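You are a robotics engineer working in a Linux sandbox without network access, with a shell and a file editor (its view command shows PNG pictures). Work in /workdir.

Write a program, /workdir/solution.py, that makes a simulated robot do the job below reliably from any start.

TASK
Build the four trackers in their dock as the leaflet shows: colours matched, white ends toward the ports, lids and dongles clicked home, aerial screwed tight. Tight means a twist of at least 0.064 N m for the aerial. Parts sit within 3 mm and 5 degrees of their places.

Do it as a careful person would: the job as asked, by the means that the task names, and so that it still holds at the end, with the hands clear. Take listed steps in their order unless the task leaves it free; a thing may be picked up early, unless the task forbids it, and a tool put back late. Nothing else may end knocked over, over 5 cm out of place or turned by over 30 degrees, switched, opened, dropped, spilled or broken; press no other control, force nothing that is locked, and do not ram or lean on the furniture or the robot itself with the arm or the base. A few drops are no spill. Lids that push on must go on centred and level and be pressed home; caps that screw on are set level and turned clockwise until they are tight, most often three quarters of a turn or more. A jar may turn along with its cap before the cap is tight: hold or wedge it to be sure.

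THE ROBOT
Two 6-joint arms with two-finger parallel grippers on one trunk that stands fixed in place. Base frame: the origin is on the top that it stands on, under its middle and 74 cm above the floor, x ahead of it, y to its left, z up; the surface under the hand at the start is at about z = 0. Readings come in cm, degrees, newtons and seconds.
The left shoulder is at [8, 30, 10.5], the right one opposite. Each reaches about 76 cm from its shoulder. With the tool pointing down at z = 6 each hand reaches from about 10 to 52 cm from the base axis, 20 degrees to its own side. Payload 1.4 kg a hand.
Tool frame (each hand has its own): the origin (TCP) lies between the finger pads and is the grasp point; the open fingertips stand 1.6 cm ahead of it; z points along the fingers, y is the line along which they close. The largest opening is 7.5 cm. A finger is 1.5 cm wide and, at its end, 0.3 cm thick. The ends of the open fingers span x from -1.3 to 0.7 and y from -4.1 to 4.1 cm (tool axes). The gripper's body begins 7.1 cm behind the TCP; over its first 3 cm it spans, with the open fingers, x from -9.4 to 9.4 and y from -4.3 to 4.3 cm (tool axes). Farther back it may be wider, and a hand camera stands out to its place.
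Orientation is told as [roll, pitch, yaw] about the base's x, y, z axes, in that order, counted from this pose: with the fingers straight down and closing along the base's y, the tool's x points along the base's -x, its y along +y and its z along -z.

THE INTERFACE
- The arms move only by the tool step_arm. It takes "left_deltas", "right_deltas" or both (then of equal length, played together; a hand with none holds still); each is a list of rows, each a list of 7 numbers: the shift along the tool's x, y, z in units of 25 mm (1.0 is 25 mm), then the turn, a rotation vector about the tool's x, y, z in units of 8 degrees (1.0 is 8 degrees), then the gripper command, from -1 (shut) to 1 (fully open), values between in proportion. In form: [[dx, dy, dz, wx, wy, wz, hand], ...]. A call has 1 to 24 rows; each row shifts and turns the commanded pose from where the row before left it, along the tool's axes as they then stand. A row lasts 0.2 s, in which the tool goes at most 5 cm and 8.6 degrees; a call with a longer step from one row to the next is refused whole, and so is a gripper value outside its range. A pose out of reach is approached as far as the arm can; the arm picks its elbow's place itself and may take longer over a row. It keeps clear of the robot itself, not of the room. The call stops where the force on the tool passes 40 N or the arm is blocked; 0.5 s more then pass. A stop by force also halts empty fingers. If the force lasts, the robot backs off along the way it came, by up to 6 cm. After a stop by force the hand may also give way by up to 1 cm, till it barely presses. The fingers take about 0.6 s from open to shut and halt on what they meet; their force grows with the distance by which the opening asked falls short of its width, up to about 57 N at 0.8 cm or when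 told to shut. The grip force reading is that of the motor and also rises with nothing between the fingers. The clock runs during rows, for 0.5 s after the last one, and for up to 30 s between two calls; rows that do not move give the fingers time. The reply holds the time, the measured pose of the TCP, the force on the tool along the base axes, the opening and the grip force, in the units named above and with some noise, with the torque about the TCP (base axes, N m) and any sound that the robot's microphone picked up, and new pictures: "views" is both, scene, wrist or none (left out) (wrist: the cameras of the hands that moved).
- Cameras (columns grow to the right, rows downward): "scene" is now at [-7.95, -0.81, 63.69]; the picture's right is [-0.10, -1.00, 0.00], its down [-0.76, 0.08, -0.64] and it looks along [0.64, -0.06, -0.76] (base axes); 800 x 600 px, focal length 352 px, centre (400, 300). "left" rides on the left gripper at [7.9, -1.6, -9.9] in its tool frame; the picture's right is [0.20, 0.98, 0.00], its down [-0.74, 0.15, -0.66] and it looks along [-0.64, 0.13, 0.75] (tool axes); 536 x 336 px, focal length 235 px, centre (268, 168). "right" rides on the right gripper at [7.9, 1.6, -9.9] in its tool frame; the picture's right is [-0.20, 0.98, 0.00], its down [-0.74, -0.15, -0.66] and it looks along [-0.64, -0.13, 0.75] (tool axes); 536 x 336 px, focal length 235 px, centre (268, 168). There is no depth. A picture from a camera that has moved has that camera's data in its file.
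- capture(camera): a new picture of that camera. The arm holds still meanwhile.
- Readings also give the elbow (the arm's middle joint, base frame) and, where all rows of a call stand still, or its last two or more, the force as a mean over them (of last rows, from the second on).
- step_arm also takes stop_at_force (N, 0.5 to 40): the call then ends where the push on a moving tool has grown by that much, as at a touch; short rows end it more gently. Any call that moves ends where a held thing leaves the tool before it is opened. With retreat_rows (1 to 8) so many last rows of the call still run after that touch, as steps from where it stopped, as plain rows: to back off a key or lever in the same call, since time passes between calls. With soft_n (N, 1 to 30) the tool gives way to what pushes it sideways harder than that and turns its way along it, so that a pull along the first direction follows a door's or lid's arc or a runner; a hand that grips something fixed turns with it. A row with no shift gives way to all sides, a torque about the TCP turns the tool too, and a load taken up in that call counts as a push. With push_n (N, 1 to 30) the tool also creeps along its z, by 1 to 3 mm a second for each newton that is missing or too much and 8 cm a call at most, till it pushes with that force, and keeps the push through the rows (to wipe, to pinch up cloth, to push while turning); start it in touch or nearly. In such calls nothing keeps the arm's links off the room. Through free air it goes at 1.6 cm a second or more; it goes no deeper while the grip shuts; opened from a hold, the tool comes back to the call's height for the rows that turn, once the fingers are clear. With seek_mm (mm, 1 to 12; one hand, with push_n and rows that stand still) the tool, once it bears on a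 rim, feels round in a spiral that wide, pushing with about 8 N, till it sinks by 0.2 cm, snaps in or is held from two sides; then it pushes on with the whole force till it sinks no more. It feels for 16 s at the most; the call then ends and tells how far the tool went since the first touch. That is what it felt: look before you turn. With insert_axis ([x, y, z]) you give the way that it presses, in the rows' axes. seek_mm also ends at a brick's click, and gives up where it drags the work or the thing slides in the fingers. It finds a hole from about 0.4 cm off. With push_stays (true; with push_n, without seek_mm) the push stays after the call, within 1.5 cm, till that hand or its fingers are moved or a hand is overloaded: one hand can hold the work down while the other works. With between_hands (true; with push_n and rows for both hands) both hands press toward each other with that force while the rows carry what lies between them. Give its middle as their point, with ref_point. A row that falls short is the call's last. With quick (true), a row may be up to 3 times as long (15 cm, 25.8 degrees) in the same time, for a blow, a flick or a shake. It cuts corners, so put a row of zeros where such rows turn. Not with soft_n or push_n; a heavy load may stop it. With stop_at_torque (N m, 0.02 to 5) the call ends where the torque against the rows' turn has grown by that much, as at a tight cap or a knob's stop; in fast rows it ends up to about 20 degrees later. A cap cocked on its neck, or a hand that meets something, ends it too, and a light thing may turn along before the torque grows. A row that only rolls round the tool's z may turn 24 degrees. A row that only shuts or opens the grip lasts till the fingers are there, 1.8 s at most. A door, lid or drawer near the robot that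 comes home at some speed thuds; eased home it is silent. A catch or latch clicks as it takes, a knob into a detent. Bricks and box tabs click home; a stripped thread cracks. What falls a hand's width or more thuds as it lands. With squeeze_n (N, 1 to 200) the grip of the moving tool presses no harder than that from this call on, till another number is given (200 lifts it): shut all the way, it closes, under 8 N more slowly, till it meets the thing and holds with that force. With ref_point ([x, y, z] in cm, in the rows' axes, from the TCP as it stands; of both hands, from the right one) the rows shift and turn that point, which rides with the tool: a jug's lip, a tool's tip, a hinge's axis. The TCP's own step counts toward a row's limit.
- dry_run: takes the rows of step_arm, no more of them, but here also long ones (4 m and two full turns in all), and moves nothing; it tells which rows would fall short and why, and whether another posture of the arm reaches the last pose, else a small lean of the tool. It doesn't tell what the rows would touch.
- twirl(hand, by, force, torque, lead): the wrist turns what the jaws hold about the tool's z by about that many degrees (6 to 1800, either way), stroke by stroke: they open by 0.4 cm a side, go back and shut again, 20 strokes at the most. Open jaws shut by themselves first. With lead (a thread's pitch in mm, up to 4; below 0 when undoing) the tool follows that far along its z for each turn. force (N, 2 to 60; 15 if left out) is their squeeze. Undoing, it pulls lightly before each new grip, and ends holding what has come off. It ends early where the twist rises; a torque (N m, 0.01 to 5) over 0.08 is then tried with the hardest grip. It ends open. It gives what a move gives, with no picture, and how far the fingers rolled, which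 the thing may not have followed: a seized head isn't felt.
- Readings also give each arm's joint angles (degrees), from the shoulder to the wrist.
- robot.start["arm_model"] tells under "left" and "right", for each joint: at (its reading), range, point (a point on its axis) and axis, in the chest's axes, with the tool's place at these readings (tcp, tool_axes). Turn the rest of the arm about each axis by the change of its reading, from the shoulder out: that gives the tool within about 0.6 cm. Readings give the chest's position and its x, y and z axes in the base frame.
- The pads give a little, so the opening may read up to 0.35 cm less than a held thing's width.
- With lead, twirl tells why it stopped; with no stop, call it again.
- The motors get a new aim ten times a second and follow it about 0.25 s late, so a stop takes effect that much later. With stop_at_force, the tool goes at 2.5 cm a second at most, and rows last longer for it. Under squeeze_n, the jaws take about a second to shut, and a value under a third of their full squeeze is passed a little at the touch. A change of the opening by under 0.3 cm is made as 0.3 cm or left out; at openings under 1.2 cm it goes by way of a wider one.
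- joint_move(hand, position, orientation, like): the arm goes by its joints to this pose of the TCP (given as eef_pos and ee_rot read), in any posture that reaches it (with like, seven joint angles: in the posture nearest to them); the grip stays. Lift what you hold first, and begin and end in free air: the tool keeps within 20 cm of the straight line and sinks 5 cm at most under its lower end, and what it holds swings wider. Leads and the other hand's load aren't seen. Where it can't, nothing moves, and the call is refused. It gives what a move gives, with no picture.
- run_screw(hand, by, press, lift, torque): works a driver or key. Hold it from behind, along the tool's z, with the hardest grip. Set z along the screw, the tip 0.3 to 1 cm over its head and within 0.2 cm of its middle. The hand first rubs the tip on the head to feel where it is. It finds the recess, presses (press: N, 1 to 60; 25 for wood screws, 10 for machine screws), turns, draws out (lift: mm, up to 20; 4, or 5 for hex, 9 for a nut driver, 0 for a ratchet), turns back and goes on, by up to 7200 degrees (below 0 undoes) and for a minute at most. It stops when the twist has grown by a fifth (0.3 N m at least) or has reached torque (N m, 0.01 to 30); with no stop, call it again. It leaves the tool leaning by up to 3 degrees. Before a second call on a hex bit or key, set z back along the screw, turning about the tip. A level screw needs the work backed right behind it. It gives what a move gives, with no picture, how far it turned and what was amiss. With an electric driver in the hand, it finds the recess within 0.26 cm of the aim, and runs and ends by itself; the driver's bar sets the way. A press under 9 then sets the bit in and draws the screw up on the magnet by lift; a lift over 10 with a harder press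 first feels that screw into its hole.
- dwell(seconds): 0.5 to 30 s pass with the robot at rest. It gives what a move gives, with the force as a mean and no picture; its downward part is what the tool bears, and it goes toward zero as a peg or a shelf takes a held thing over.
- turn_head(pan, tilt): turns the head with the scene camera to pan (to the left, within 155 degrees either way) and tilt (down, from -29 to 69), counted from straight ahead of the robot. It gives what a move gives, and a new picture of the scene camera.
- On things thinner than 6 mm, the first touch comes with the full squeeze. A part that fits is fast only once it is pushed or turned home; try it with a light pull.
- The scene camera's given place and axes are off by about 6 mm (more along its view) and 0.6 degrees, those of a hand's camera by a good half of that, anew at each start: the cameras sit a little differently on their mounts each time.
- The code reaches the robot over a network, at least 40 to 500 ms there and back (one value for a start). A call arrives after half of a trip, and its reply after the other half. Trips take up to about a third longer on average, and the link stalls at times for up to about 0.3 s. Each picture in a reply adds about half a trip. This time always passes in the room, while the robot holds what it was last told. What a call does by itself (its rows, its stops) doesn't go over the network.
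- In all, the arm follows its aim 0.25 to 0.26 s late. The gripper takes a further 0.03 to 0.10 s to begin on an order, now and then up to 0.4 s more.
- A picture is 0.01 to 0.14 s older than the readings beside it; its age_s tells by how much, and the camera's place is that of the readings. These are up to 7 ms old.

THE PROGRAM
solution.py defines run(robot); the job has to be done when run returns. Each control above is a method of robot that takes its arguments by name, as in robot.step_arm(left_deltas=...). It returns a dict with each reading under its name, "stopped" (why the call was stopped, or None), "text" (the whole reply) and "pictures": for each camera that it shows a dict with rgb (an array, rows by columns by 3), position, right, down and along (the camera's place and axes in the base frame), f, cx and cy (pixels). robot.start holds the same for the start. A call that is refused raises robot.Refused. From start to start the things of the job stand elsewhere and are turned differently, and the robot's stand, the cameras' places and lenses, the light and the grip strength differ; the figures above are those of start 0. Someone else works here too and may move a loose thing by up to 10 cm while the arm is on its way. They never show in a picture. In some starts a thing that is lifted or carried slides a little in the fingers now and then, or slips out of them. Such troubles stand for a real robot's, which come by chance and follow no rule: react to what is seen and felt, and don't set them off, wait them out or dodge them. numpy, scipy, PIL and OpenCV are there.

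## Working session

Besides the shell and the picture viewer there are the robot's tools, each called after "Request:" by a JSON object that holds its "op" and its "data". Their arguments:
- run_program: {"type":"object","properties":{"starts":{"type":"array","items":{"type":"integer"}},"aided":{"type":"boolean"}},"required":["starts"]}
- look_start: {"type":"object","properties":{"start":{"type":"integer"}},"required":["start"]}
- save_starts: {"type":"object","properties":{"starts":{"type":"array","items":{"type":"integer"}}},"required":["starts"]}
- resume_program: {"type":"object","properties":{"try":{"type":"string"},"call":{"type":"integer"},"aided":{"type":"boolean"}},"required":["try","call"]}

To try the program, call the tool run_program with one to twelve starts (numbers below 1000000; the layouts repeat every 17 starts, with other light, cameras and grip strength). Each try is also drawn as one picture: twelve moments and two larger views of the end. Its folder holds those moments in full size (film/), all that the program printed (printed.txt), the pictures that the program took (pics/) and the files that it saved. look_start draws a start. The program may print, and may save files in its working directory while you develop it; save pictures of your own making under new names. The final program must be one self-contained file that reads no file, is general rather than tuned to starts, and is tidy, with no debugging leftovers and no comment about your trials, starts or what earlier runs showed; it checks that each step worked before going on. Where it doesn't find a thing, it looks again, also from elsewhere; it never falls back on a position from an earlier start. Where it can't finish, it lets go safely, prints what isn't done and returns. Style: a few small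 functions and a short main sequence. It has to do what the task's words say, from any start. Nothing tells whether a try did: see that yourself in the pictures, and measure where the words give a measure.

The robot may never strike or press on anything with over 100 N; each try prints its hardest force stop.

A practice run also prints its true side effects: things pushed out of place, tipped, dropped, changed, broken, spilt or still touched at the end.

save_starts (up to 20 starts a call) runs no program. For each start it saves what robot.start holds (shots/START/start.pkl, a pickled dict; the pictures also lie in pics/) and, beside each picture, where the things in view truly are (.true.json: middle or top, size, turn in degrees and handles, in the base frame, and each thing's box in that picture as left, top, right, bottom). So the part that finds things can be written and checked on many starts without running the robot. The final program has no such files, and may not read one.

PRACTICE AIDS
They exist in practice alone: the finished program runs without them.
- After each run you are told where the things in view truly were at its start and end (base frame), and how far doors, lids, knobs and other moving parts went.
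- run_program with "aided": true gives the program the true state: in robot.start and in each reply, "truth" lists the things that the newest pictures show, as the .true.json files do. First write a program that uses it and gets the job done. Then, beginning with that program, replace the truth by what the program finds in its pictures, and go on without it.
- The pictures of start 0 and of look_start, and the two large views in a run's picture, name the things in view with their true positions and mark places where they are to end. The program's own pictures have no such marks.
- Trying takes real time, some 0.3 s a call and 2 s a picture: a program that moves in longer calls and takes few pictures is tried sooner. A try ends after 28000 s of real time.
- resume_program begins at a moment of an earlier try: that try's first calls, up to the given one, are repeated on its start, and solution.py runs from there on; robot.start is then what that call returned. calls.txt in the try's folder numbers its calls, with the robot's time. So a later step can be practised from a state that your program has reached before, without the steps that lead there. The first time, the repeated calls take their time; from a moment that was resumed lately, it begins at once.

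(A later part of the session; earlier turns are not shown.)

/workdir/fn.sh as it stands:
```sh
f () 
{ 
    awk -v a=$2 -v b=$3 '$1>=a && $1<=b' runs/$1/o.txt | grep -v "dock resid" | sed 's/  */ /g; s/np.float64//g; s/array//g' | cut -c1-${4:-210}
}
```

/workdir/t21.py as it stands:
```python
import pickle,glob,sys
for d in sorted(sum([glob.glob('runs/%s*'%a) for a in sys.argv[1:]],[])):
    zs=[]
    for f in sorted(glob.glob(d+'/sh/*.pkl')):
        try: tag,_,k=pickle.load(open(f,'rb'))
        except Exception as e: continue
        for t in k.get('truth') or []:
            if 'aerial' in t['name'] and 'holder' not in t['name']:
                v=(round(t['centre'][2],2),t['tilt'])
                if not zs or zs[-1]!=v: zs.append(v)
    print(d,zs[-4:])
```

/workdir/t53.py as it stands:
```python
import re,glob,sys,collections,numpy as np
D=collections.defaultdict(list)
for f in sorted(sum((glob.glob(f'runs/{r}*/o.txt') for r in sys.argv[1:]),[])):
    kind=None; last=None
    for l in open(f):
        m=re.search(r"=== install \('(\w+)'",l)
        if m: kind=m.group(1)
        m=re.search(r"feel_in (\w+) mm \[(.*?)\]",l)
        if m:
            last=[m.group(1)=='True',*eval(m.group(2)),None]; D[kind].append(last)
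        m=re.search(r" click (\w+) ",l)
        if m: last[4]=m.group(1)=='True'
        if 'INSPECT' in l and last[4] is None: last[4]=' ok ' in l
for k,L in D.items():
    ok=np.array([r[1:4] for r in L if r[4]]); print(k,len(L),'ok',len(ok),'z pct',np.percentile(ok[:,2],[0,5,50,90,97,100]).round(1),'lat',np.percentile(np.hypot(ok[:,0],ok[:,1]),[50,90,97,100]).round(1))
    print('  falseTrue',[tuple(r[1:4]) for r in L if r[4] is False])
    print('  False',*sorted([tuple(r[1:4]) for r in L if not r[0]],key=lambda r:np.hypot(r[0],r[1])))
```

Request:
{"op": "run_program", "data": {"starts": [293,294,295,296,297,298,299,300,301,309], "aided": true}}

```text
start 293: the program ran to its end; ended at 1260 s after 436 calls; force stops 0; side effects: none; picture: runs/080_start293/film.png
truly, at the start (base frame, cm): charging dock middle [31.4, -15.8, 1.8], turned -86.0 degrees; red tracker shell middle [45.7, -11.1, 1.0], turned 82.0 degrees; battery middle [48.7, 25.9, 0.8], turned 35.0 degrees; yellow tracker shell middle [14.9, -3.0, 1.0], turned 108.0 degrees; battery middle [12.0, 17.0, 0.8], turned -39.0 degrees; green tracker shell middle [12.8, -13.1, 1.0], turned 34.0 degrees; battery middle [44.7, -2.4, 0.8], turned -36.0 degrees; blue tracker shell middle [46.1, 6.9, 1.0], turned -33.0 degrees; battery middle [30.0, 13.8, 0.8], turned -119.0 degrees; tracker lid middle [15.9, -22.8, 0.7], turned 65.0 degrees; red dongle middle [22.9, -52.0, 0.6], turned 24.0 degrees; tracker lid middle [27.2, -41.1, 0.7], turned 38.0 degrees; yellow dongle middle [28.6, -53.7, 0.6], turned 95.0 degrees; tracker lid middle [44.7, -32.7, 0.7], turned 80.0 degrees; green dongle middle [16.4, -30.4, 0.6], turned -165.0 degrees; tracker lid middle [45.2, -43.6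, 0.7], turned -177.0 degrees
truly, at the end (base frame, cm): charging dock middle [31.4, -15.8, 1.8], turned -86.0 degrees; red tracker shell middle [28.5, -5.5, 3.0], turned -86.0 degrees; battery middle [28.3, -5.5, 3.8], turned -86.0 degrees; yellow tracker shell middle [29.0, -12.5, 3.0], turned -86.0 degrees; battery middle [28.9, -12.5, 3.8], turned -86.0 degrees; green tracker shell middle [29.5, -19.4, 3.0], turned -85.0 degrees; battery middle [29.8, -26.4, 3.8], turned -86.0 degrees; blue tracker shell middle [30.0, -26.4, 3.0], turned -86.0 degrees; battery middle [29.3, -19.5, 3.8], turned -85.0 degrees; tracker lid middle [28.5, -5.5, 4.3], turned 94.0 degrees; red dongle middle [35.1, -5.0, 3.8], turned 94.0 degrees; tracker lid middle [29.5, -19.4, 4.3], turned 95.0 degrees; yellow dongle middle [35.5, -12.0, 3.8], turned 94.0 degrees; tracker lid middle [30.0, -26.4, 4.3], turned -86.0 degrees; green dongle middle [36.1, -19.0, 3.8], turned -86.0 degrees; tracker lid middle [29.0, -12.5, 4.3], turned -86.0 degrees
228 Trying again: it is not under the hand.
436 All four trackers are built.
calls 436 fitted 17 real 816s

start 294: the program ran to its end; ended at 1399 s after 475 calls; force stops 0; side effects: none; picture: runs/080_start294/film.png
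truly, at the start (base frame, cm): charging dock middle [37.5, -19.6, 1.8], turned -77.0 degrees; red tracker shell middle [39.7, 4.2, 1.0], turned 9.0 degrees; battery middle [31.3, 4.4, 0.8], turned 60.0 degrees; yellow tracker shell middle [12.2, -12.8, 1.0], turned -174.0 degrees; battery middle [35.5, 17.9, 0.8], turned 158.0 degrees; green tracker shell middle [39.4, 29.0, 1.0], turned -16.0 degrees; battery middle [50.5, 21.9, 0.8], turned 28.0 degrees; blue tracker shell middle [9.5, 14.7, 1.0], turned -146.0 degrees; battery middle [13.9, -0.9, 0.8], turned -32.0 degrees; tracker lid middle [19.1, -43.4, 0.7], turned 84.0 degrees; red dongle middle [49.5, -64.8, 0.6], turned 75.0 degrees; tracker lid middle [28.2, -44.3, 0.7], turned -89.0 degrees; yellow dongle middle [38.9, -46.0, 0.6], turned -104.0 degrees; tracker lid middle [20.0, -22.7, 0.7], turned -119.0 degrees; green dongle middle [48.7, -51.0, 0.6], turned -106.0 degrees; tracker lid middle [8.9, -48.0, 0.7], turned -119.0 degrees
truly, at the end (base frame, cm): charging dock middle [37.5, -19.6, 1.8], turned -77.0 degrees; red tracker shell middle [33.0, -9.9, 3.0], turned -77.0 degrees; battery middle [34.4, -16.7, 3.8], turned -77.0 degrees; yellow tracker shell middle [34.6, -16.6, 3.0], turned -77.0 degrees; battery middle [32.8, -9.9, 3.8], turned -77.0 degrees; green tracker shell middle [36.2, -23.5, 3.0], turned -77.0 degrees; battery middle [37.4, -30.3, 3.8], turned -77.0 degrees; blue tracker shell middle [37.6, -30.3, 3.0], turned -77.0 degrees; battery middle [36.0, -23.5, 3.8], turned -77.0 degrees; tracker lid middle [36.2, -23.5, 4.3], turned 103.0 degrees; red dongle middle [39.4, -8.4, 3.8], turned -77.0 degrees; tracker lid middle [34.6, -16.6, 4.3], turned -77.0 degrees; yellow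 dongle middle [41.0, -15.2, 3.8], turned -77.0 degrees; tracker lid middle [33.0, -9.9, 4.3], turned -77.0 degrees; green dongle middle [42.6, -22.0, 3.8], turned -77.0 degrees; tracker lid middle [37.6, -30.3, 4.3], turned -77.0 degrees
191 Trying again: it is not under the hand.
475 All four trackers are built.
calls 475 fitted 17 real 853s

start 295: the program ran to its end; ended at 1349 s after 498 calls; force stops 0; side effects: none; picture: runs/080_start295/film.png
truly, at the start (base frame, cm): charging dock middle [32.5, -21.6, 1.8], turned -92.0 degrees; red tracker shell middle [19.3, -26.5, 1.0], turned 9.0 degrees; battery middle [21.4, -11.5, 0.8], turned 46.0 degrees; yellow tracker shell middle [30.8, 32.0, 1.0], turned -11.0 degrees; battery middle [16.8, 1.8, 0.8], turned -45.0 degrees; green tracker shell middle [48.2, 13.5, 1.0], turned -180.0 degrees; battery middle [31.9, 7.8, 0.8], turned -115.0 degrees; blue tracker shell middle [41.2, 1.6, 1.0], turned -102.0 degrees; battery middle [36.3, 15.8, 0.8], turned -67.0 degrees; tracker lid middle [33.9, -49.5, 0.7], turned 10.0 degrees; red dongle middle [31.4, -40.4, 0.6], turned 136.0 degrees; tracker lid middle [17.8, -42.9, 0.7], turned 82.0 degrees; yellow dongle middle [47.2, -24.5, 0.6], turned 76.0 degrees; tracker lid middle [46.3, -13.9, 0.7], turned -38.0 degrees; green dongle middle [50.8, -48.8, 0.6], turned 97.0 degrees; tracker lid middle [43.1, -41.6, 0.7], turned -39.0 degrees
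truly, at the end (base frame, cm): charging dock middle [32.5, -21.6, 1.8], turned -92.0 degrees; red tracker shell middle [30.7, -11.0, 3.0], turned -92.0 degrees; yellow tracker shell middle [30.4, -18.1, 3.0], turned -92.0 degrees; battery middle [29.9, -25.0, 3.8], turned -92.0 degrees; green tracker shell middle [30.1, -25.1, 3.0], turned -92.0 degrees; battery middle [30.3, -18.1, 3.8], turned -92.0 degrees; blue tracker shell middle [30.0, -32.1, 3.0], turned -92.0 degrees; battery middle [30.4, -10.9, 3.8], turned -92.0 degrees; tracker lid middle [30.4, -18.1, 4.3], turned 88.0 degrees; red dongle middle [37.2, -11.2, 3.8], turned 89.0 degrees; tracker lid middle [30.7, -11.0, 4.3], turned 88.0 degrees; yellow dongle middle [37.0, -18.2, 3.8], turned -92.0 degrees; tracker lid middle [30.1, -25.1, 4.3], turned 88.0 degrees; green dongle middle [36.8, -25.2, 3.8], turned -92.0 degrees; tracker lid middle [30.0, -32.1, 4.3], turned 89.0 degrees; blue dongle middle [36.6, -32.2, 3.8], turned 88.0 degrees
199 Trying again: it has slipped from the fingers.
498 All four trackers are built.
calls 498 fitted 17 real 908s

start 296: the program ran to its end; ended at 1498 s after 475 calls; force stops 0; side effects: none; picture: runs/080_start296/film.png
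truly, at the start (base frame, cm): charging dock middle [31.2, -10.2, 1.8], turned 137.0 degrees; red tracker shell middle [-4.4, 11.1, 1.0], turned -16.0 degrees; battery middle [12.4, 4.6, 0.8], turned -175.0 degrees; yellow tracker shell middle [32.6, -30.1, 1.0], turned 62.0 degrees; battery middle [6.3, 11.8, 0.8], turned -157.0 degrees; green tracker shell middle [19.9, 18.1, 1.0], turned -126.0 degrees; battery middle [-1.5, -9.1, 0.8], turned -32.0 degrees; blue tracker shell middle [13.5, -19.3, 1.0], turned -139.0 degrees; battery middle [45.2, -5.5, 0.8], turned -73.0 degrees; tracker lid middle [48.6, -34.4, 0.7], turned -48.0 degrees; red dongle middle [47.2, -20.7, 0.6], turned -134.0 degrees; tracker lid middle [38.2, -46.1, 0.7], turned -114.0 degrees; yellow dongle middle [65.1, -25.3, 0.6], turned 102.0 degrees; tracker lid middle [31.5, 7.3, 0.7], turned -132.0 degrees; green dongle middle [28.9, -37.8, 0.6], turned -162.0 degrees; tracker lid middle [54.8, -17.8, 0.7], turned 43.0 degrees
truly, at the end (base frame, cm): charging dock middle [31.2, -10.2, 1.8], turned 137.0 degrees; red tracker shell middle [40.4, -15.9, 3.0], turned 137.0 degrees; yellow tracker shell middle [35.3, -11.0, 3.0], turned 137.0 degrees; green tracker shell middle [30.2, -6.3, 3.0], turned 136.0 degrees; blue tracker shell middle [25.0, -1.4, 3.0], turned 137.0 degrees; battery middle [35.5, -10.9, 3.8], turned 137.0 degrees; tracker lid middle [30.2, -6.3, 4.3], turned 137.0 degrees; red dongle middle [35.8, -20.6, 3.8], turned -43.0 degrees; tracker lid middle [35.3, -11.0, 4.3], turned -43.0 degrees; yellow dongle middle [30.8, -15.9, 3.8], turned -43.0 degrees; tracker lid middle [25.0, -1.4, 4.3], turned -43.0 degrees; green dongle middle [25.6, -11.0, 3.8], turned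 137.0 degrees; tracker lid middle [40.4, -15.9, 4.3], turned -43.0 degrees; blue dongle middle [20.6, -6.2, 3.8], turned -43.0 degrees; aerial middle [28.2, -13.4, 6.9], turned 2.0 degrees; leaflet middle [51.8, 7.3, 13.3], turned -45.0 degrees
475 All four trackers are built.
calls 475 fitted 17 real 939s

start 297: the program ran to its end; ended at 1596 s after 510 calls; force stops 0; side effects: none; picture: runs/080_start297/film.png
truly, at the start (base frame, cm): charging dock middle [31.3, -23.3, 1.8], turned -91.0 degrees; red tracker shell middle [32.7, 1.2, 1.0], turned 90.0 degrees; battery middle [40.1, 17.0, 0.8], turned -153.0 degrees; yellow tracker shell middle [59.0, 14.0, 1.0], turned 158.0 degrees; battery middle [15.4, -24.3, 0.8], turned 138.0 degrees; green tracker shell middle [45.0, -26.9, 1.0], turned -72.0 degrees; battery middle [16.3, -4.8, 0.8], turned 56.0 degrees; blue tracker shell middle [32.7, 18.5, 1.0], turned -113.0 degrees; battery middle [43.6, -4.1, 0.8], turned 164.0 degrees; tracker lid middle [17.7, -32.7, 0.7], turned 106.0 degrees; red dongle middle [54.9, -53.9, 0.6], turned 12.0 degrees; yellow dongle middle [13.8, -43.9, 0.6], turned -46.0 degrees; tracker lid middle [42.8, -35.8, 0.7], turned -177.0 degrees; green dongle middle [32.0, -57.7, 0.9], turned -43.0 degrees; tracker lid middle [20.9, -60.4, 0.7], turned 79.0 degrees; blue dongle middle [48.4, -52.5, 0.6], turned 60.0 degrees
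truly, at the end (base frame, cm): charging dock middle [31.4, -23.3, 1.8], turned -91.0 degrees; red tracker shell middle [29.4, -12.8, 3.0], turned -91.0 degrees; battery middle [29.2, -12.8, 3.8], turned -91.0 degrees; yellow tracker shell middle [29.3, -19.8, 3.0], turned -91.0 degrees; battery middle [29.0, -19.8, 3.8], turned -91.0 degrees; green tracker shell middle [29.1, -26.7, 3.0], turned -91.0 degrees; blue tracker shell middle [29.0, -33.7, 3.0], turned -91.0 degrees; battery middle [28.9, -26.7, 3.8], turned -91.0 degrees; tracker lid middle [29.3, -19.8, 4.3], turned -91.0 degrees; red dongle middle [35.9, -12.9, 3.8], turned -91.0 degrees; tracker lid middle [29.4, -12.8, 4.3], turned 89.0 degrees; yellow dongle middle [35.8, -19.8, 3.8], turned 89.0 degrees; tracker lid middle [29.1, -26.7, 4.3], turned 89.0 degrees; green dongle middle [35.7, -26.9, 3.8], turned -91.0 degrees; tracker lid middle [29.0, -33.7, 4.3], turned 89.0 degrees; blue dongle middle [35.6, -33.9, 3.8], turned -91.0 degrees
221 Trying again: the right arm stopped: out of reach.
510 All four trackers are built.
calls 510 fitted 17 real 932s

start 298: the program ran to its end; ended at 1185 s after 429 calls; force stops 0; side effects: none; picture: runs/080_start298/film.png
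truly, at the start (base frame, cm): charging dock middle [25.3, -9.5, 1.8], turned -4.0 degrees; red tracker shell middle [43.9, 6.9, 1.0], turned 67.0 degrees; battery middle [26.4, 26.3, 0.8], turned -138.0 degrees; yellow tracker shell middle [17.4, 10.5, 1.0], turned -75.0 degrees; battery middle [38.3, 30.0, 0.8], turned -130.0 degrees; green tracker shell middle [57.9, 16.3, 1.0], turned -117.0 degrees; battery middle [42.6, 19.1, 0.8], turned 120.0 degrees; blue tracker shell middle [53.9, 26.3, 1.0], turned 164.0 degrees; battery middle [21.3, 35.5, 0.8], turned -94.0 degrees; tracker lid middle [45.8, -52.0, 0.7], turned -125.0 degrees; red dongle middle [46.5, -28.9, 0.6], turned 98.0 degrees; tracker lid middle [38.5, -29.4, 0.7], turned -22.0 degrees; yellow dongle middle [44.1, -40.5, 0.6], turned 30.0 degrees; tracker lid middle [46.0, -7.6, 0.7], turned -110.0 degrees; green dongle middle [26.4, -21.6, 0.6], turned -161.0 degrees; tracker lid middle [29.9, -29.1, 0.7], turned -84.0 degrees
truly, at the end (base frame, cm): charging dock middle [25.3, -9.5, 1.8], turned -4.0 degrees; red tracker shell middle [14.7, -11.0, 3.0], turned -4.0 degrees; battery middle [28.5, -12.2, 3.8], turned -4.0 degrees; yellow tracker shell middle [21.6, -11.4, 3.0], turned -4.0 degrees; battery middle [35.6, -12.7, 3.8], turned -4.0 degrees; green tracker shell middle [28.6, -12.0, 3.0], turned -4.0 degrees; battery middle [14.7, -11.2, 3.8], turned -4.0 degrees; blue tracker shell middle [35.6, -12.4, 3.0], turned -4.0 degrees; tracker lid middle [35.6, -12.4, 4.3], turned -4.0 degrees; red dongle middle [15.1, -4.4, 3.8], turned 176.0 degrees; tracker lid middle [14.7, -11.0, 4.3], turned -4.0 degrees; yellow dongle middle [22.1, -4.9, 3.8], turned 176.0 degrees; tracker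 lid middle [28.6, -12.0, 4.3], turned 176.0 degrees; green dongle middle [29.1, -5.3, 3.8], turned -4.0 degrees; tracker lid middle [21.6, -11.4, 4.3], turned 176.0 degrees; blue dongle middle [36.0, -5.8, 3.8], turned -4.0 degrees
429 All four trackers are built.
calls 429 fitted 17 real 772s

start 299: the program ran to its end; ended at 1234 s after 435 calls; force stops 0; side effects: none; picture: runs/080_start299/film.png
truly, at the start (base frame, cm): charging dock middle [35.5, -23.3, 1.8], turned -91.0 degrees; red tracker shell middle [12.9, -14.5, 1.0], turned 151.0 degrees; battery middle [33.6, 0.0, 0.8], turned 85.0 degrees; yellow tracker shell middle [23.0, -9.1, 1.0], turned 167.0 degrees; battery middle [50.4, 17.6, 0.8], turned -162.0 degrees; green tracker shell middle [40.4, 26.4, 1.0], turned -110.0 degrees; battery middle [21.0, 5.8, 0.8], turned -66.0 degrees; blue tracker shell middle [37.3, 8.8, 1.0], turned -107.0 degrees; battery middle [23.9, 14.9, 0.8], turned -148.0 degrees; tracker lid middle [47.1, -19.0, 0.7], turned 84.0 degrees; red dongle middle [39.4, -72.0, 0.6], turned -166.0 degrees; tracker lid middle [20.8, -36.0, 0.7], turned 0.0 degrees; yellow dongle middle [52.7, -56.9, 0.6], turned -28.0 degrees; tracker lid middle [20.7, -61.7, 0.7], turned -113.0 degrees; green dongle middle [28.1, -50.9, 0.6], turned -30.0 degrees; tracker lid middle [43.8, -47.8, 0.7], turned 129.0 degrees
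truly, at the end (base frame, cm): charging dock middle [35.5, -23.3, 1.8], turned -91.0 degrees; red tracker shell middle [33.4, -12.8, 3.0], turned -91.0 degrees; yellow tracker shell middle [33.3, -19.8, 3.0], turned -91.0 degrees; battery middle [33.2, -12.8, 3.8], turned -91.0 degrees; green tracker shell middle [33.1, -26.8, 3.0], turned -91.0 degrees; battery middle [33.0, -26.8, 3.8], turned -91.0 degrees; blue tracker shell middle [33.0, -33.7, 3.0], turned -91.0 degrees; battery middle [33.1, -19.8, 3.8], turned -91.0 degrees; tracker lid middle [33.3, -19.8, 4.3], turned 89.0 degrees; red dongle middle [40.1, -12.9, 3.8], turned -91.0 degrees; tracker lid middle [33.4, -12.8, 4.3], turned -91.0 degrees; yellow dongle middle [39.9, -19.9, 3.8], turned -92.0 degrees; tracker lid middle [33.0, -33.7, 4.3], turned -91.0 degrees; green dongle middle [39.8, -26.9, 3.8], turned 88.0 degrees; tracker lid middle [33.1, -26.8, 4.3], turned 89.0 degrees; blue dongle middle [39.6, -33.9, 3.8], turned 88.0 degrees
435 All four trackers are built.
calls 435 fitted 17 real 766s

start 300: the program ran to its end; ended at 1887 s after 710 calls; force stops 0; side effects: none; picture: runs/080_start300/film.png
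truly, at the start (base frame, cm): charging dock middle [27.5, 25.0, 1.8], turned -5.0 degrees; red tracker shell middle [27.4, 4.9, 1.0], turned 19.0 degrees; battery middle [14.4, 41.9, 0.8], turned -33.0 degrees; yellow tracker shell middle [17.9, 54.0, 1.0], turned -128.0 degrees; battery middle [36.5, 40.6, 0.8], turned -55.0 degrees; green tracker shell middle [49.5, 54.4, 1.0], turned -63.0 degrees; battery middle [17.6, 69.0, 0.8], turned 61.0 degrees; blue tracker shell middle [27.8, 44.5, 1.0], turned 168.0 degrees; battery middle [32.1, 64.3, 0.8], turned 50.0 degrees; tracker lid middle [40.2, -9.2, 0.7], turned -72.0 degrees; red dongle middle [13.4, -13.7, 0.6], turned 138.0 degrees; tracker lid middle [51.0, -30.4, 0.7], turned -4.0 degrees; yellow dongle middle [16.2, 6.6, 0.6], turned -14.0 degrees; tracker lid middle [44.4, 7.0, 0.7], turned 140.0 degrees; green dongle middle [18.1, -4.3, 0.6], turned -26.0 degrees; tracker lid middle [61.2, -16.3, 0.7], turned -102.0 degrees
truly, at the end (base frame, cm): charging dock middle [27.5, 25.0, 1.8], turned -5.0 degrees; red tracker shell middle [16.9, 23.8, 3.0], turned -5.0 degrees; yellow tracker shell middle [23.9, 23.2, 3.0], turned -5.0 degrees; green tracker shell middle [30.9, 22.5, 3.0], turned -5.0 degrees; blue tracker shell middle [37.8, 21.9, 3.0], turned -5.0 degrees; tracker lid middle [23.9, 23.2, 4.3], turned -5.0 degrees; red dongle middle [17.5, 30.3, 3.8], turned -5.0 degrees; tracker lid middle [37.8, 21.9, 4.3], turned -5.0 degrees; yellow dongle middle [24.4, 29.7, 3.8], turned 175.0 degrees; tracker lid middle [16.9, 23.8, 4.3], turned 175.0 degrees; green dongle middle [31.4, 29.0, 3.8], turned -5.0 degrees; tracker lid middle [30.9, 22.5, 4.3], turned -5.0 degrees; blue dongle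 middle [38.4, 28.4, 3.8], turned 175.0 degrees; aerial middle [27.9, 29.4, 6.9], turned 178.0 degrees; dongle holder middle [35.3, -19.0, 0.9], turned -91.0 degrees; spirit level middle [20.5, -50.5, 0.9], turned 7.0 degrees
278 Trying again: it does not go in.
355 Trying again: the left hand is not where it was sent.
431 Trying again: the left hand is not where it was sent.
491 Trying again: it has turned in the fingers.
710 All four trackers are built.
calls 710 fitted 17 real 1185s

start 301: the program ran to its end; ended at 1673 s after 590 calls; force stops 0; side effects: none; picture: runs/080_start301/film.png
truly, at the start (base frame, cm): charging dock middle [31.1, -27.0, 1.8], turned -174.0 degrees; red tracker shell middle [53.0, 12.7, 1.0], turned -105.0 degrees; battery middle [8.9, -8.3, 0.8], turned 38.0 degrees; yellow tracker shell middle [19.5, 24.1, 1.0], turned 75.0 degrees; battery middle [41.2, 13.6, 0.8], turned 133.0 degrees; green tracker shell middle [38.2, 3.6, 1.0], turned 39.0 degrees; battery middle [35.6, 27.1, 0.8], turned -50.0 degrees; blue tracker shell middle [26.8, -2.9, 1.0], turned -118.0 degrees; battery middle [36.6, -14.5, 0.8], turned -147.0 degrees; tracker lid middle [14.7, -42.8, 0.7], turned -163.0 degrees; red dongle middle [21.5, -61.1, 0.6], turned 39.0 degrees; tracker lid middle [22.6, -51.4, 0.7], turned -101.0 degrees; yellow dongle middle [37.6, -39.0, 0.6], turned 157.0 degrees; tracker lid middle [44.5, -43.2, 0.7], turned -52.0 degrees; green dongle middle [22.3, -44.3, 0.6], turned -2.0 degrees; tracker lid middle [61.4, -56.3, 0.7], turned 87.0 degrees
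truly, at the end (base frame, cm): charging dock middle [31.1, -27.0, 1.8], turned -174.0 degrees; red tracker shell middle [41.4, -23.7, 3.0], turned -174.0 degrees; yellow tracker shell middle [34.3, -24.4, 3.0], turned -174.0 degrees; battery middle [34.3, -24.3, 3.8], turned -174.0 degrees; green tracker shell middle [27.4, -25.2, 3.0], turned -174.0 degrees; battery middle [41.4, -23.5, 3.8], turned -174.0 degrees; blue tracker shell middle [20.4, -26.0, 3.0], turned -174.0 degrees; tracker lid middle [34.3, -24.4, 4.3], turned -174.0 degrees; red dongle middle [42.0, -30.2, 3.8], turned -173.0 degrees; tracker lid middle [20.4, -26.0, 4.3], turned -174.0 degrees; yellow dongle middle [35.1, -31.0, 3.8], turned -173.0 degrees; tracker lid middle [27.4, -25.2, 4.3], turned 6.0 degrees; green dongle middle [28.1, -31.8, 3.8], turned -173.0 degrees; tracker lid middle [41.4, -23.7, 4.3], turned 6.0 degrees; blue dongle middle [21.2, -32.6, 3.8], turned -174.0 degrees; aerial middle [31.6, -31.4, 6.9], turned -127.0 degrees
115 Trying again: it does not go in.
175 Trying again: it has slipped from the fingers.
300 Trying again: it does not go in.
590 All four trackers are built.
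calls 590 fitted 17 real 1116s

start 309: the program ran to its end; ended at 1556 s after 525 calls; force stops 0; side effects: none; picture: runs/080_start309/film.png
truly, at the start (base frame, cm): charging dock middle [23.0, -9.8, 1.8], turned 50.0 degrees; red tracker shell middle [19.8, 22.8, 1.0], turned -179.0 degrees; battery middle [-1.2, 8.6, 0.8], turned -134.0 degrees; battery middle [14.2, 4.3, 0.8], turned 57.0 degrees; green tracker shell middle [8.2, 14.8, 1.0], turned 12.0 degrees; battery middle [20.1, 7.8, 0.8], turned 153.0 degrees; blue tracker shell middle [-6.5, -16.7, 1.0], turned 81.0 degrees; battery middle [25.6, 12.3, 0.8], turned 162.0 degrees; tracker lid middle [57.1, -24.8, 0.7], turned 118.0 degrees; tracker lid middle [27.7, -30.3, 0.7], turned -43.0 degrees; yellow dongle middle [66.6, -32.4, 0.7], turned 144.0 degrees; tracker lid middle [47.9, -16.1, 0.7], turned -117.0 degrees; green dongle middle [38.7, -35.7, 0.6], turned 115.0 degrees; tracker lid middle [39.0, -12.9, 0.7], turned -65.0 degrees; blue dongle middle [47.1, -33.9, 0.6], turned -74.0 degrees; aerial middle [66.7, -36.6, 4.9], turned 70.0 degrees
truly, at the end (base frame, cm): charging dock middle [23.0, -9.7, 1.8], turned 50.0 degrees; red tracker shell middle [18.0, -19.2, 3.0], turned 50.0 degrees; battery middle [31.6, -3.1, 3.8], turned 50.0 degrees; yellow tracker shell middle [22.5, -13.9, 3.0], turned 50.0 degrees; green tracker shell middle [27.0, -8.5, 3.0], turned 50.0 degrees; blue tracker shell middle [31.5, -3.0, 3.0], turned 50.0 degrees; tracker lid middle [31.5, -3.0, 4.3], turned 50.0 degrees; red dongle middle [12.9, -15.0, 3.8], turned 50.0 degrees; tracker lid middle [22.5, -13.9, 4.3], turned 50.0 degrees; yellow dongle middle [17.4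, -9.7, 3.8], turned 50.0 degrees; tracker lid middle [27.0, -8.5, 4.3], turned -130.0 degrees; green dongle middle [21.9, -4.2, 3.8], turned 50.0 degrees; tracker lid middle [18.0, -19.2, 4.3], turned -130.0 degrees; blue dongle middle [26.4, 1.2, 3.8], turned -130.0 degrees; aerial middle [19.7, -6.9, 6.9], turned -128.0 degrees; leaflet middle [52.4, 6.5, 13.3], turned -45.0 degrees
128 Trying again: it is not to be seen in the fingers.
266 Trying again: it has slipped from the fingers.
525 All four trackers are built.
calls 525 fitted 17 real 1014s
```

```bash
cd /workdir; cp -r src src_080; python3 t21.py 080 | cut -c1-120; python3 t53.py 076 080; . ./fn.sh; f 080_start300 238 280 140 | grep -E "plan|took|feel_in|straddle mo|!!"; f 080_start300 345 357 200;  f 080_start300 424 432 200; f 080_start300 478 492 170 | head -20
```

```text
runs/080_start293 []
runs/080_start294 []
runs/080_start295 []
runs/080_start296 []
runs/080_start297 []
runs/080_start298 []
runs/080_start299 []
runs/080_start300 [(6.9, 0)]
runs/080_start301 []
runs/080_start309 []
aerial 23 ok 18 z pct [1.1 1.6 2.5 3.7 4.  4.4] lat [0.8 1.4 1.8 1.9]
  falseTrue []
  False (-3.9, -6.2, -0.8) (-0.3, 8.0, -1.9) (4.9, -6.4, -2.7) (4.8, -9.2, -0.7)
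shell 80 ok 72 z pct [-2.  -1.5 -0.8  0.3  1.2  1.6] lat [0.8 1.4 1.9 2.5]
  falseTrue []
  False (-0.4, 0.4, 3.1) (-0.7, -0.7, 3.3) (-1.0, 0.0, 3.2) (-0.1, 1.1, 3.3) (1.0, 0.6, 3.2) (-0.2, 2.3, 4.4) (-1.1, -3.0, 3.5) (10.3, -0.3, 3.8)
battery 78 ok 72 z pct [-2.6 -1.7  0.2  1.7  2.4  4.2] lat [1.3 2.  2.2 2.2]
  falseTrue []
  False (-0.5, -0.3, 4.6) (-0.3, 0.9, 5.3) (1.4, -0.2, 5.0) (-0.8, -1.4, 4.5) (-0.5, -1.8, 4.8) (1.5, 1.4, 4.7)
lid 92 ok 72 z pct [-0.9 -0.5  0.1  0.6  1.   1.4] lat [1.  1.8 2.2 2.3]
  falseTrue [(-0.0, -0.7, 1.3), (-1.0, 1.0, 0.9), (0.4, -1.1, 0.6), (0.2, 0.6, 0.9), (-1.3, 0.9, 1.1), (0.6, -0.9, 1.2), (0.3, 0.3, 1.0), (-1.1, 1.6, 2.5)]
  False (0.2, 0.9, 3.0) (-0.3, 1.0, 2.1) (1.1, -0.1, 4.2) (-0.3, -1.3, 3.4) (1.2, -1.1, 2.5) (0.1, -1.8, 4.5) (-1.1, 1.6, 2.5) (2.4, -1.4, 2.6) (-3.2, -0.2, 1.9) (-2.2, 2.6, 2.6) (3.2, -2.4, 1.7) (3.9, 0.9, 2.5) (4.3, -0.1, 2.6)
dongle 94 ok 69 z pct [3.3 4.1 5.  5.6 6.  6.5] lat [1.1 1.9 2.6 2.9]
  falseTrue [(0.6, -1.7, 5.1), (-1.3, 1.8, 6.8), (2.0, 1.0, 7.9)]
  False (-0.1, -0.6, 7.9) (1.0, -0.2, 8.3) (-0.7, 1.1, 9.2) (0.1, 1.3, 8.2) (1.1, 1.2, 12.2) (-1.5, -0.8, 9.8) (1.3, 1.3, 8.3) (-1.9, 0.9, 10.8) (2.0, 1.0, 7.9) (1.8, -1.5, 8.5) (1.7, 1.9, 11.6) (-0.8, 2.5, 8.7) (-1.4, -2.8, 6.8) (-0.5, 4.0, 8.2) (-0.1, -4.3, 8.3) (-4.1, 1.5, 8.4) (-0.1, -4.7, 6.7) (2.8, -5.3, 7.8) (-2.5, -6.1, 7.9) (-5.0, -4.7, 7.7) (-3.2, -7.3, 7.2) (2.3, -11.0, 8.0) (-4.3, -10.4, 7.3)
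 244 782 feel_in True mm [-0.0, -0.7, 1.3] deg [1.9, -4.0, -0.4] push 5.1 [-1. -1.]
 259 808 feel_in False mm [1.1, -0.1, 4.2] deg [-0.5, -0.0, -0.1] push 5.9 [-1. 1.]
 267 822 feel_in True mm [-1.0, 1.0, 0.9] deg [-1.9, -3.1, 0.7] push 6.7 [-1. 1.]
 278 832 !! install it does not go in
 346 1011 feel_in True mm [-1.3, 0.9, 1.1] deg [0.1, 0.1, -0.1] push 5.9 [-1. 1.]
 351 1019 click False 4 mm [11.5, -6.7, 23.9] deg [-1.4, -3.6, 0.1]
 353 1021 sight 0.96 mm [0.0, -0.3, -0.3] deg [-0.1, 0.1, 0.1] true-est in dock [0.4, 0.1, 0.5] tilt 9/8 im105 
 354 1024 anchor: tool off command mm [-8.3, 12.9, -25.3] deg [-4.1, -1.1, 0.6] lean 11.3
 355 1025 !! install the left hand is not where it was sent
 355 1025 PRINT Trying again: the left hand is not where it was sent.
 355 1025 recover
 356 1026 set down [27. 0. 0.7]
 427 1205 click False 4 mm [-10.2, 7.5, 23.6] deg [1.6, 3.1, -0.2]
 429 1208 sight 0.91 mm [-0.0, -0.2, 0.1] deg [0.0, -0.1, -0.1] true-est in dock [0.3, 0.0, -0.3] tilt 7/7 im123 
 430 1210 anchor: tool off command mm [-8.8, 11.0, -24.0] deg [-3.4, -1.0, 0.4] lean 11.1
 431 1211 !! install the left hand is not where it was sent
 431 1211 PRINT Trying again: the left hand is not where it was sent.
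 431 1211 recover
 432 1212 set down [29.5 0. 0.7]
 478 1353 click True 1 mm [0.4, -0.1, -0.9] deg [0.0, -0.8, -0.2]
 481 1356 INSPECT ('lid', None) ok agreed 0.72 mm [0.1, -0.3, -0.6] deg [-0.2, -0.1, 0.4] TRUE off [-0.3, 0.8, -1.0] yaw -180 tilt 0 im139
 481 1356 === install ('lid', None) 3.5 real 894s
 481 1356 plan 1.8s right ('lid', None) [ 61.3 -17.1 0.5] q0.99 yaw 270 tilt -31 -31 cost 13.0 [ 3.5 -2.2] 
 483 1367 notice im140 gone [] new []
 484 1369 straddle q0.61 mm [-0.6, -1.9, 2.8] deg [-0.1, 0.1, 0.8] im141
 488 1374 land True 3 open 6.8 mm [0.2, -0.2, 1.2] deg [0.1, -0.1, 0.1] z/cmd 2.4/1.2/0N -1.6/-0.7/2N -1.6/0.6/1N -1.2/1.9/1N
 488 1374 straddle moved mm [-0.6, -1.9, 2.8] deg [-0.1, 0.1, 0.8] true-est [-10.6, 14.4, -1.8] yaw -102/77 tilt 0 landed mm [0.2, -0.2, 1.2] deg [0.1, -0.1, 0.1]
 490 1377 took w 4.36 of 4.36 43.2
 490 1377 wander 0.2s [[16.0, 56.0, 39.0, 55.0, 103.0, 23.0], [36.0, 41.0, 46.0, 85.0, 83.0, 9.0], [64.0, 56.0, 33.0, 56.0, 79.0, -20.0]]
 491 1381 sight 0.47 mm [0.1, 1.8, -0.0] deg [-2.6, 0.2, -0.4] true-est in dock [0.3, -8.3, 1.8] tilt 3/4 im142 
 491 1381 !! install it has turned in the fingers
 491 1381 PRINT Trying again: it has turned in the fingers.
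 491 1381 recover
 492 1383 set down [27. 0. 0.7]
```

```bash
cd /workdir && ls && wc -l prog.py src/*.py && cat fn.sh
```

```text
Ts.pkl
__pycache__
a.txt
aer.pkl
an.sh
arm.py
b.txt
bund.py
cal1.pkl
cal9.pkl
dbg.py
dev.py
dev2.py
dev_solution.py
dh.py
ds.py
ds2.py
e.py
e1.py
e2.py
e3.py
e4.py
e5.py
e6.py
e7.py
e8.py
e9.py
ed.py
ex.py
ex2.py
fake.py
fi.py
fn.sh
geo.py
kin.py
la.py
lay.py
m.py
mk.sh
mont.py
off.py
parts.py
pics
prog.py
res.sh
runs
sab_solution.py
shots
sm.py
solution.py
src
src_044
src_055
src_057
src_059
src_060
src_067
src_079
src_080
start0
state1.pkl
t1.py
t10.py
t11.py
t12.py
t13.py
t14.py
t15.py
t16.py
t17.py
t18.py
t19.py
t2.py
t20.py
t21.py
t22.py
t23.py
t24.py
t25.py
t26.py
t27.py
t28.py
t29.py
t3.py
t30.py
t31.py
t32.py
t33.py
t34.py
t35.py
t36.py
t37.py
t38.py
t39.py
t4.py
t40.py
t41.py
t42.py
t5.py
t50.py
t51.py
t52.py
t53.py
t54.py
t55.py
t56.py
t57.py
t58.py
t59.py
t6.py
t60.py
t61.py
t62.py
t63.py
t7.py
t8.py
t9.py
tb.py
tb2.py
tb3.py
tc.py
td1.py
td2.py
td3.py
tg.py
tp1.py
tp2.py
tp3.py
tp4.py
tv1.py
tv2.py
tv3.py
tv4.py
tv5.py
tv6.py
tw1.py
tw2.py
tw3.py
tw4.py
v
vis.py
z1.py
z2.py
z3.py
z4.py
z5.py
z6.py
z7.py
z8.py
z9.py
  2170 prog.py
   188 src/1_geometry.py
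   184 src/2_things.py
   501 src/3_vision.py
   225 src/4_arm.py
   291 src/5_cell.py
   328 src/6_plan.py
   453 src/7_work.py
  4340 total
f () 
{ 
    awk -v a=$2 -v b=$3 '$1>=a && $1<=b' runs/$1/o.txt | grep -v "dock resid" | sed 's/  */ /g; s/np.float64//g; s/array//g' | cut -c1-${4:-210}
}
```

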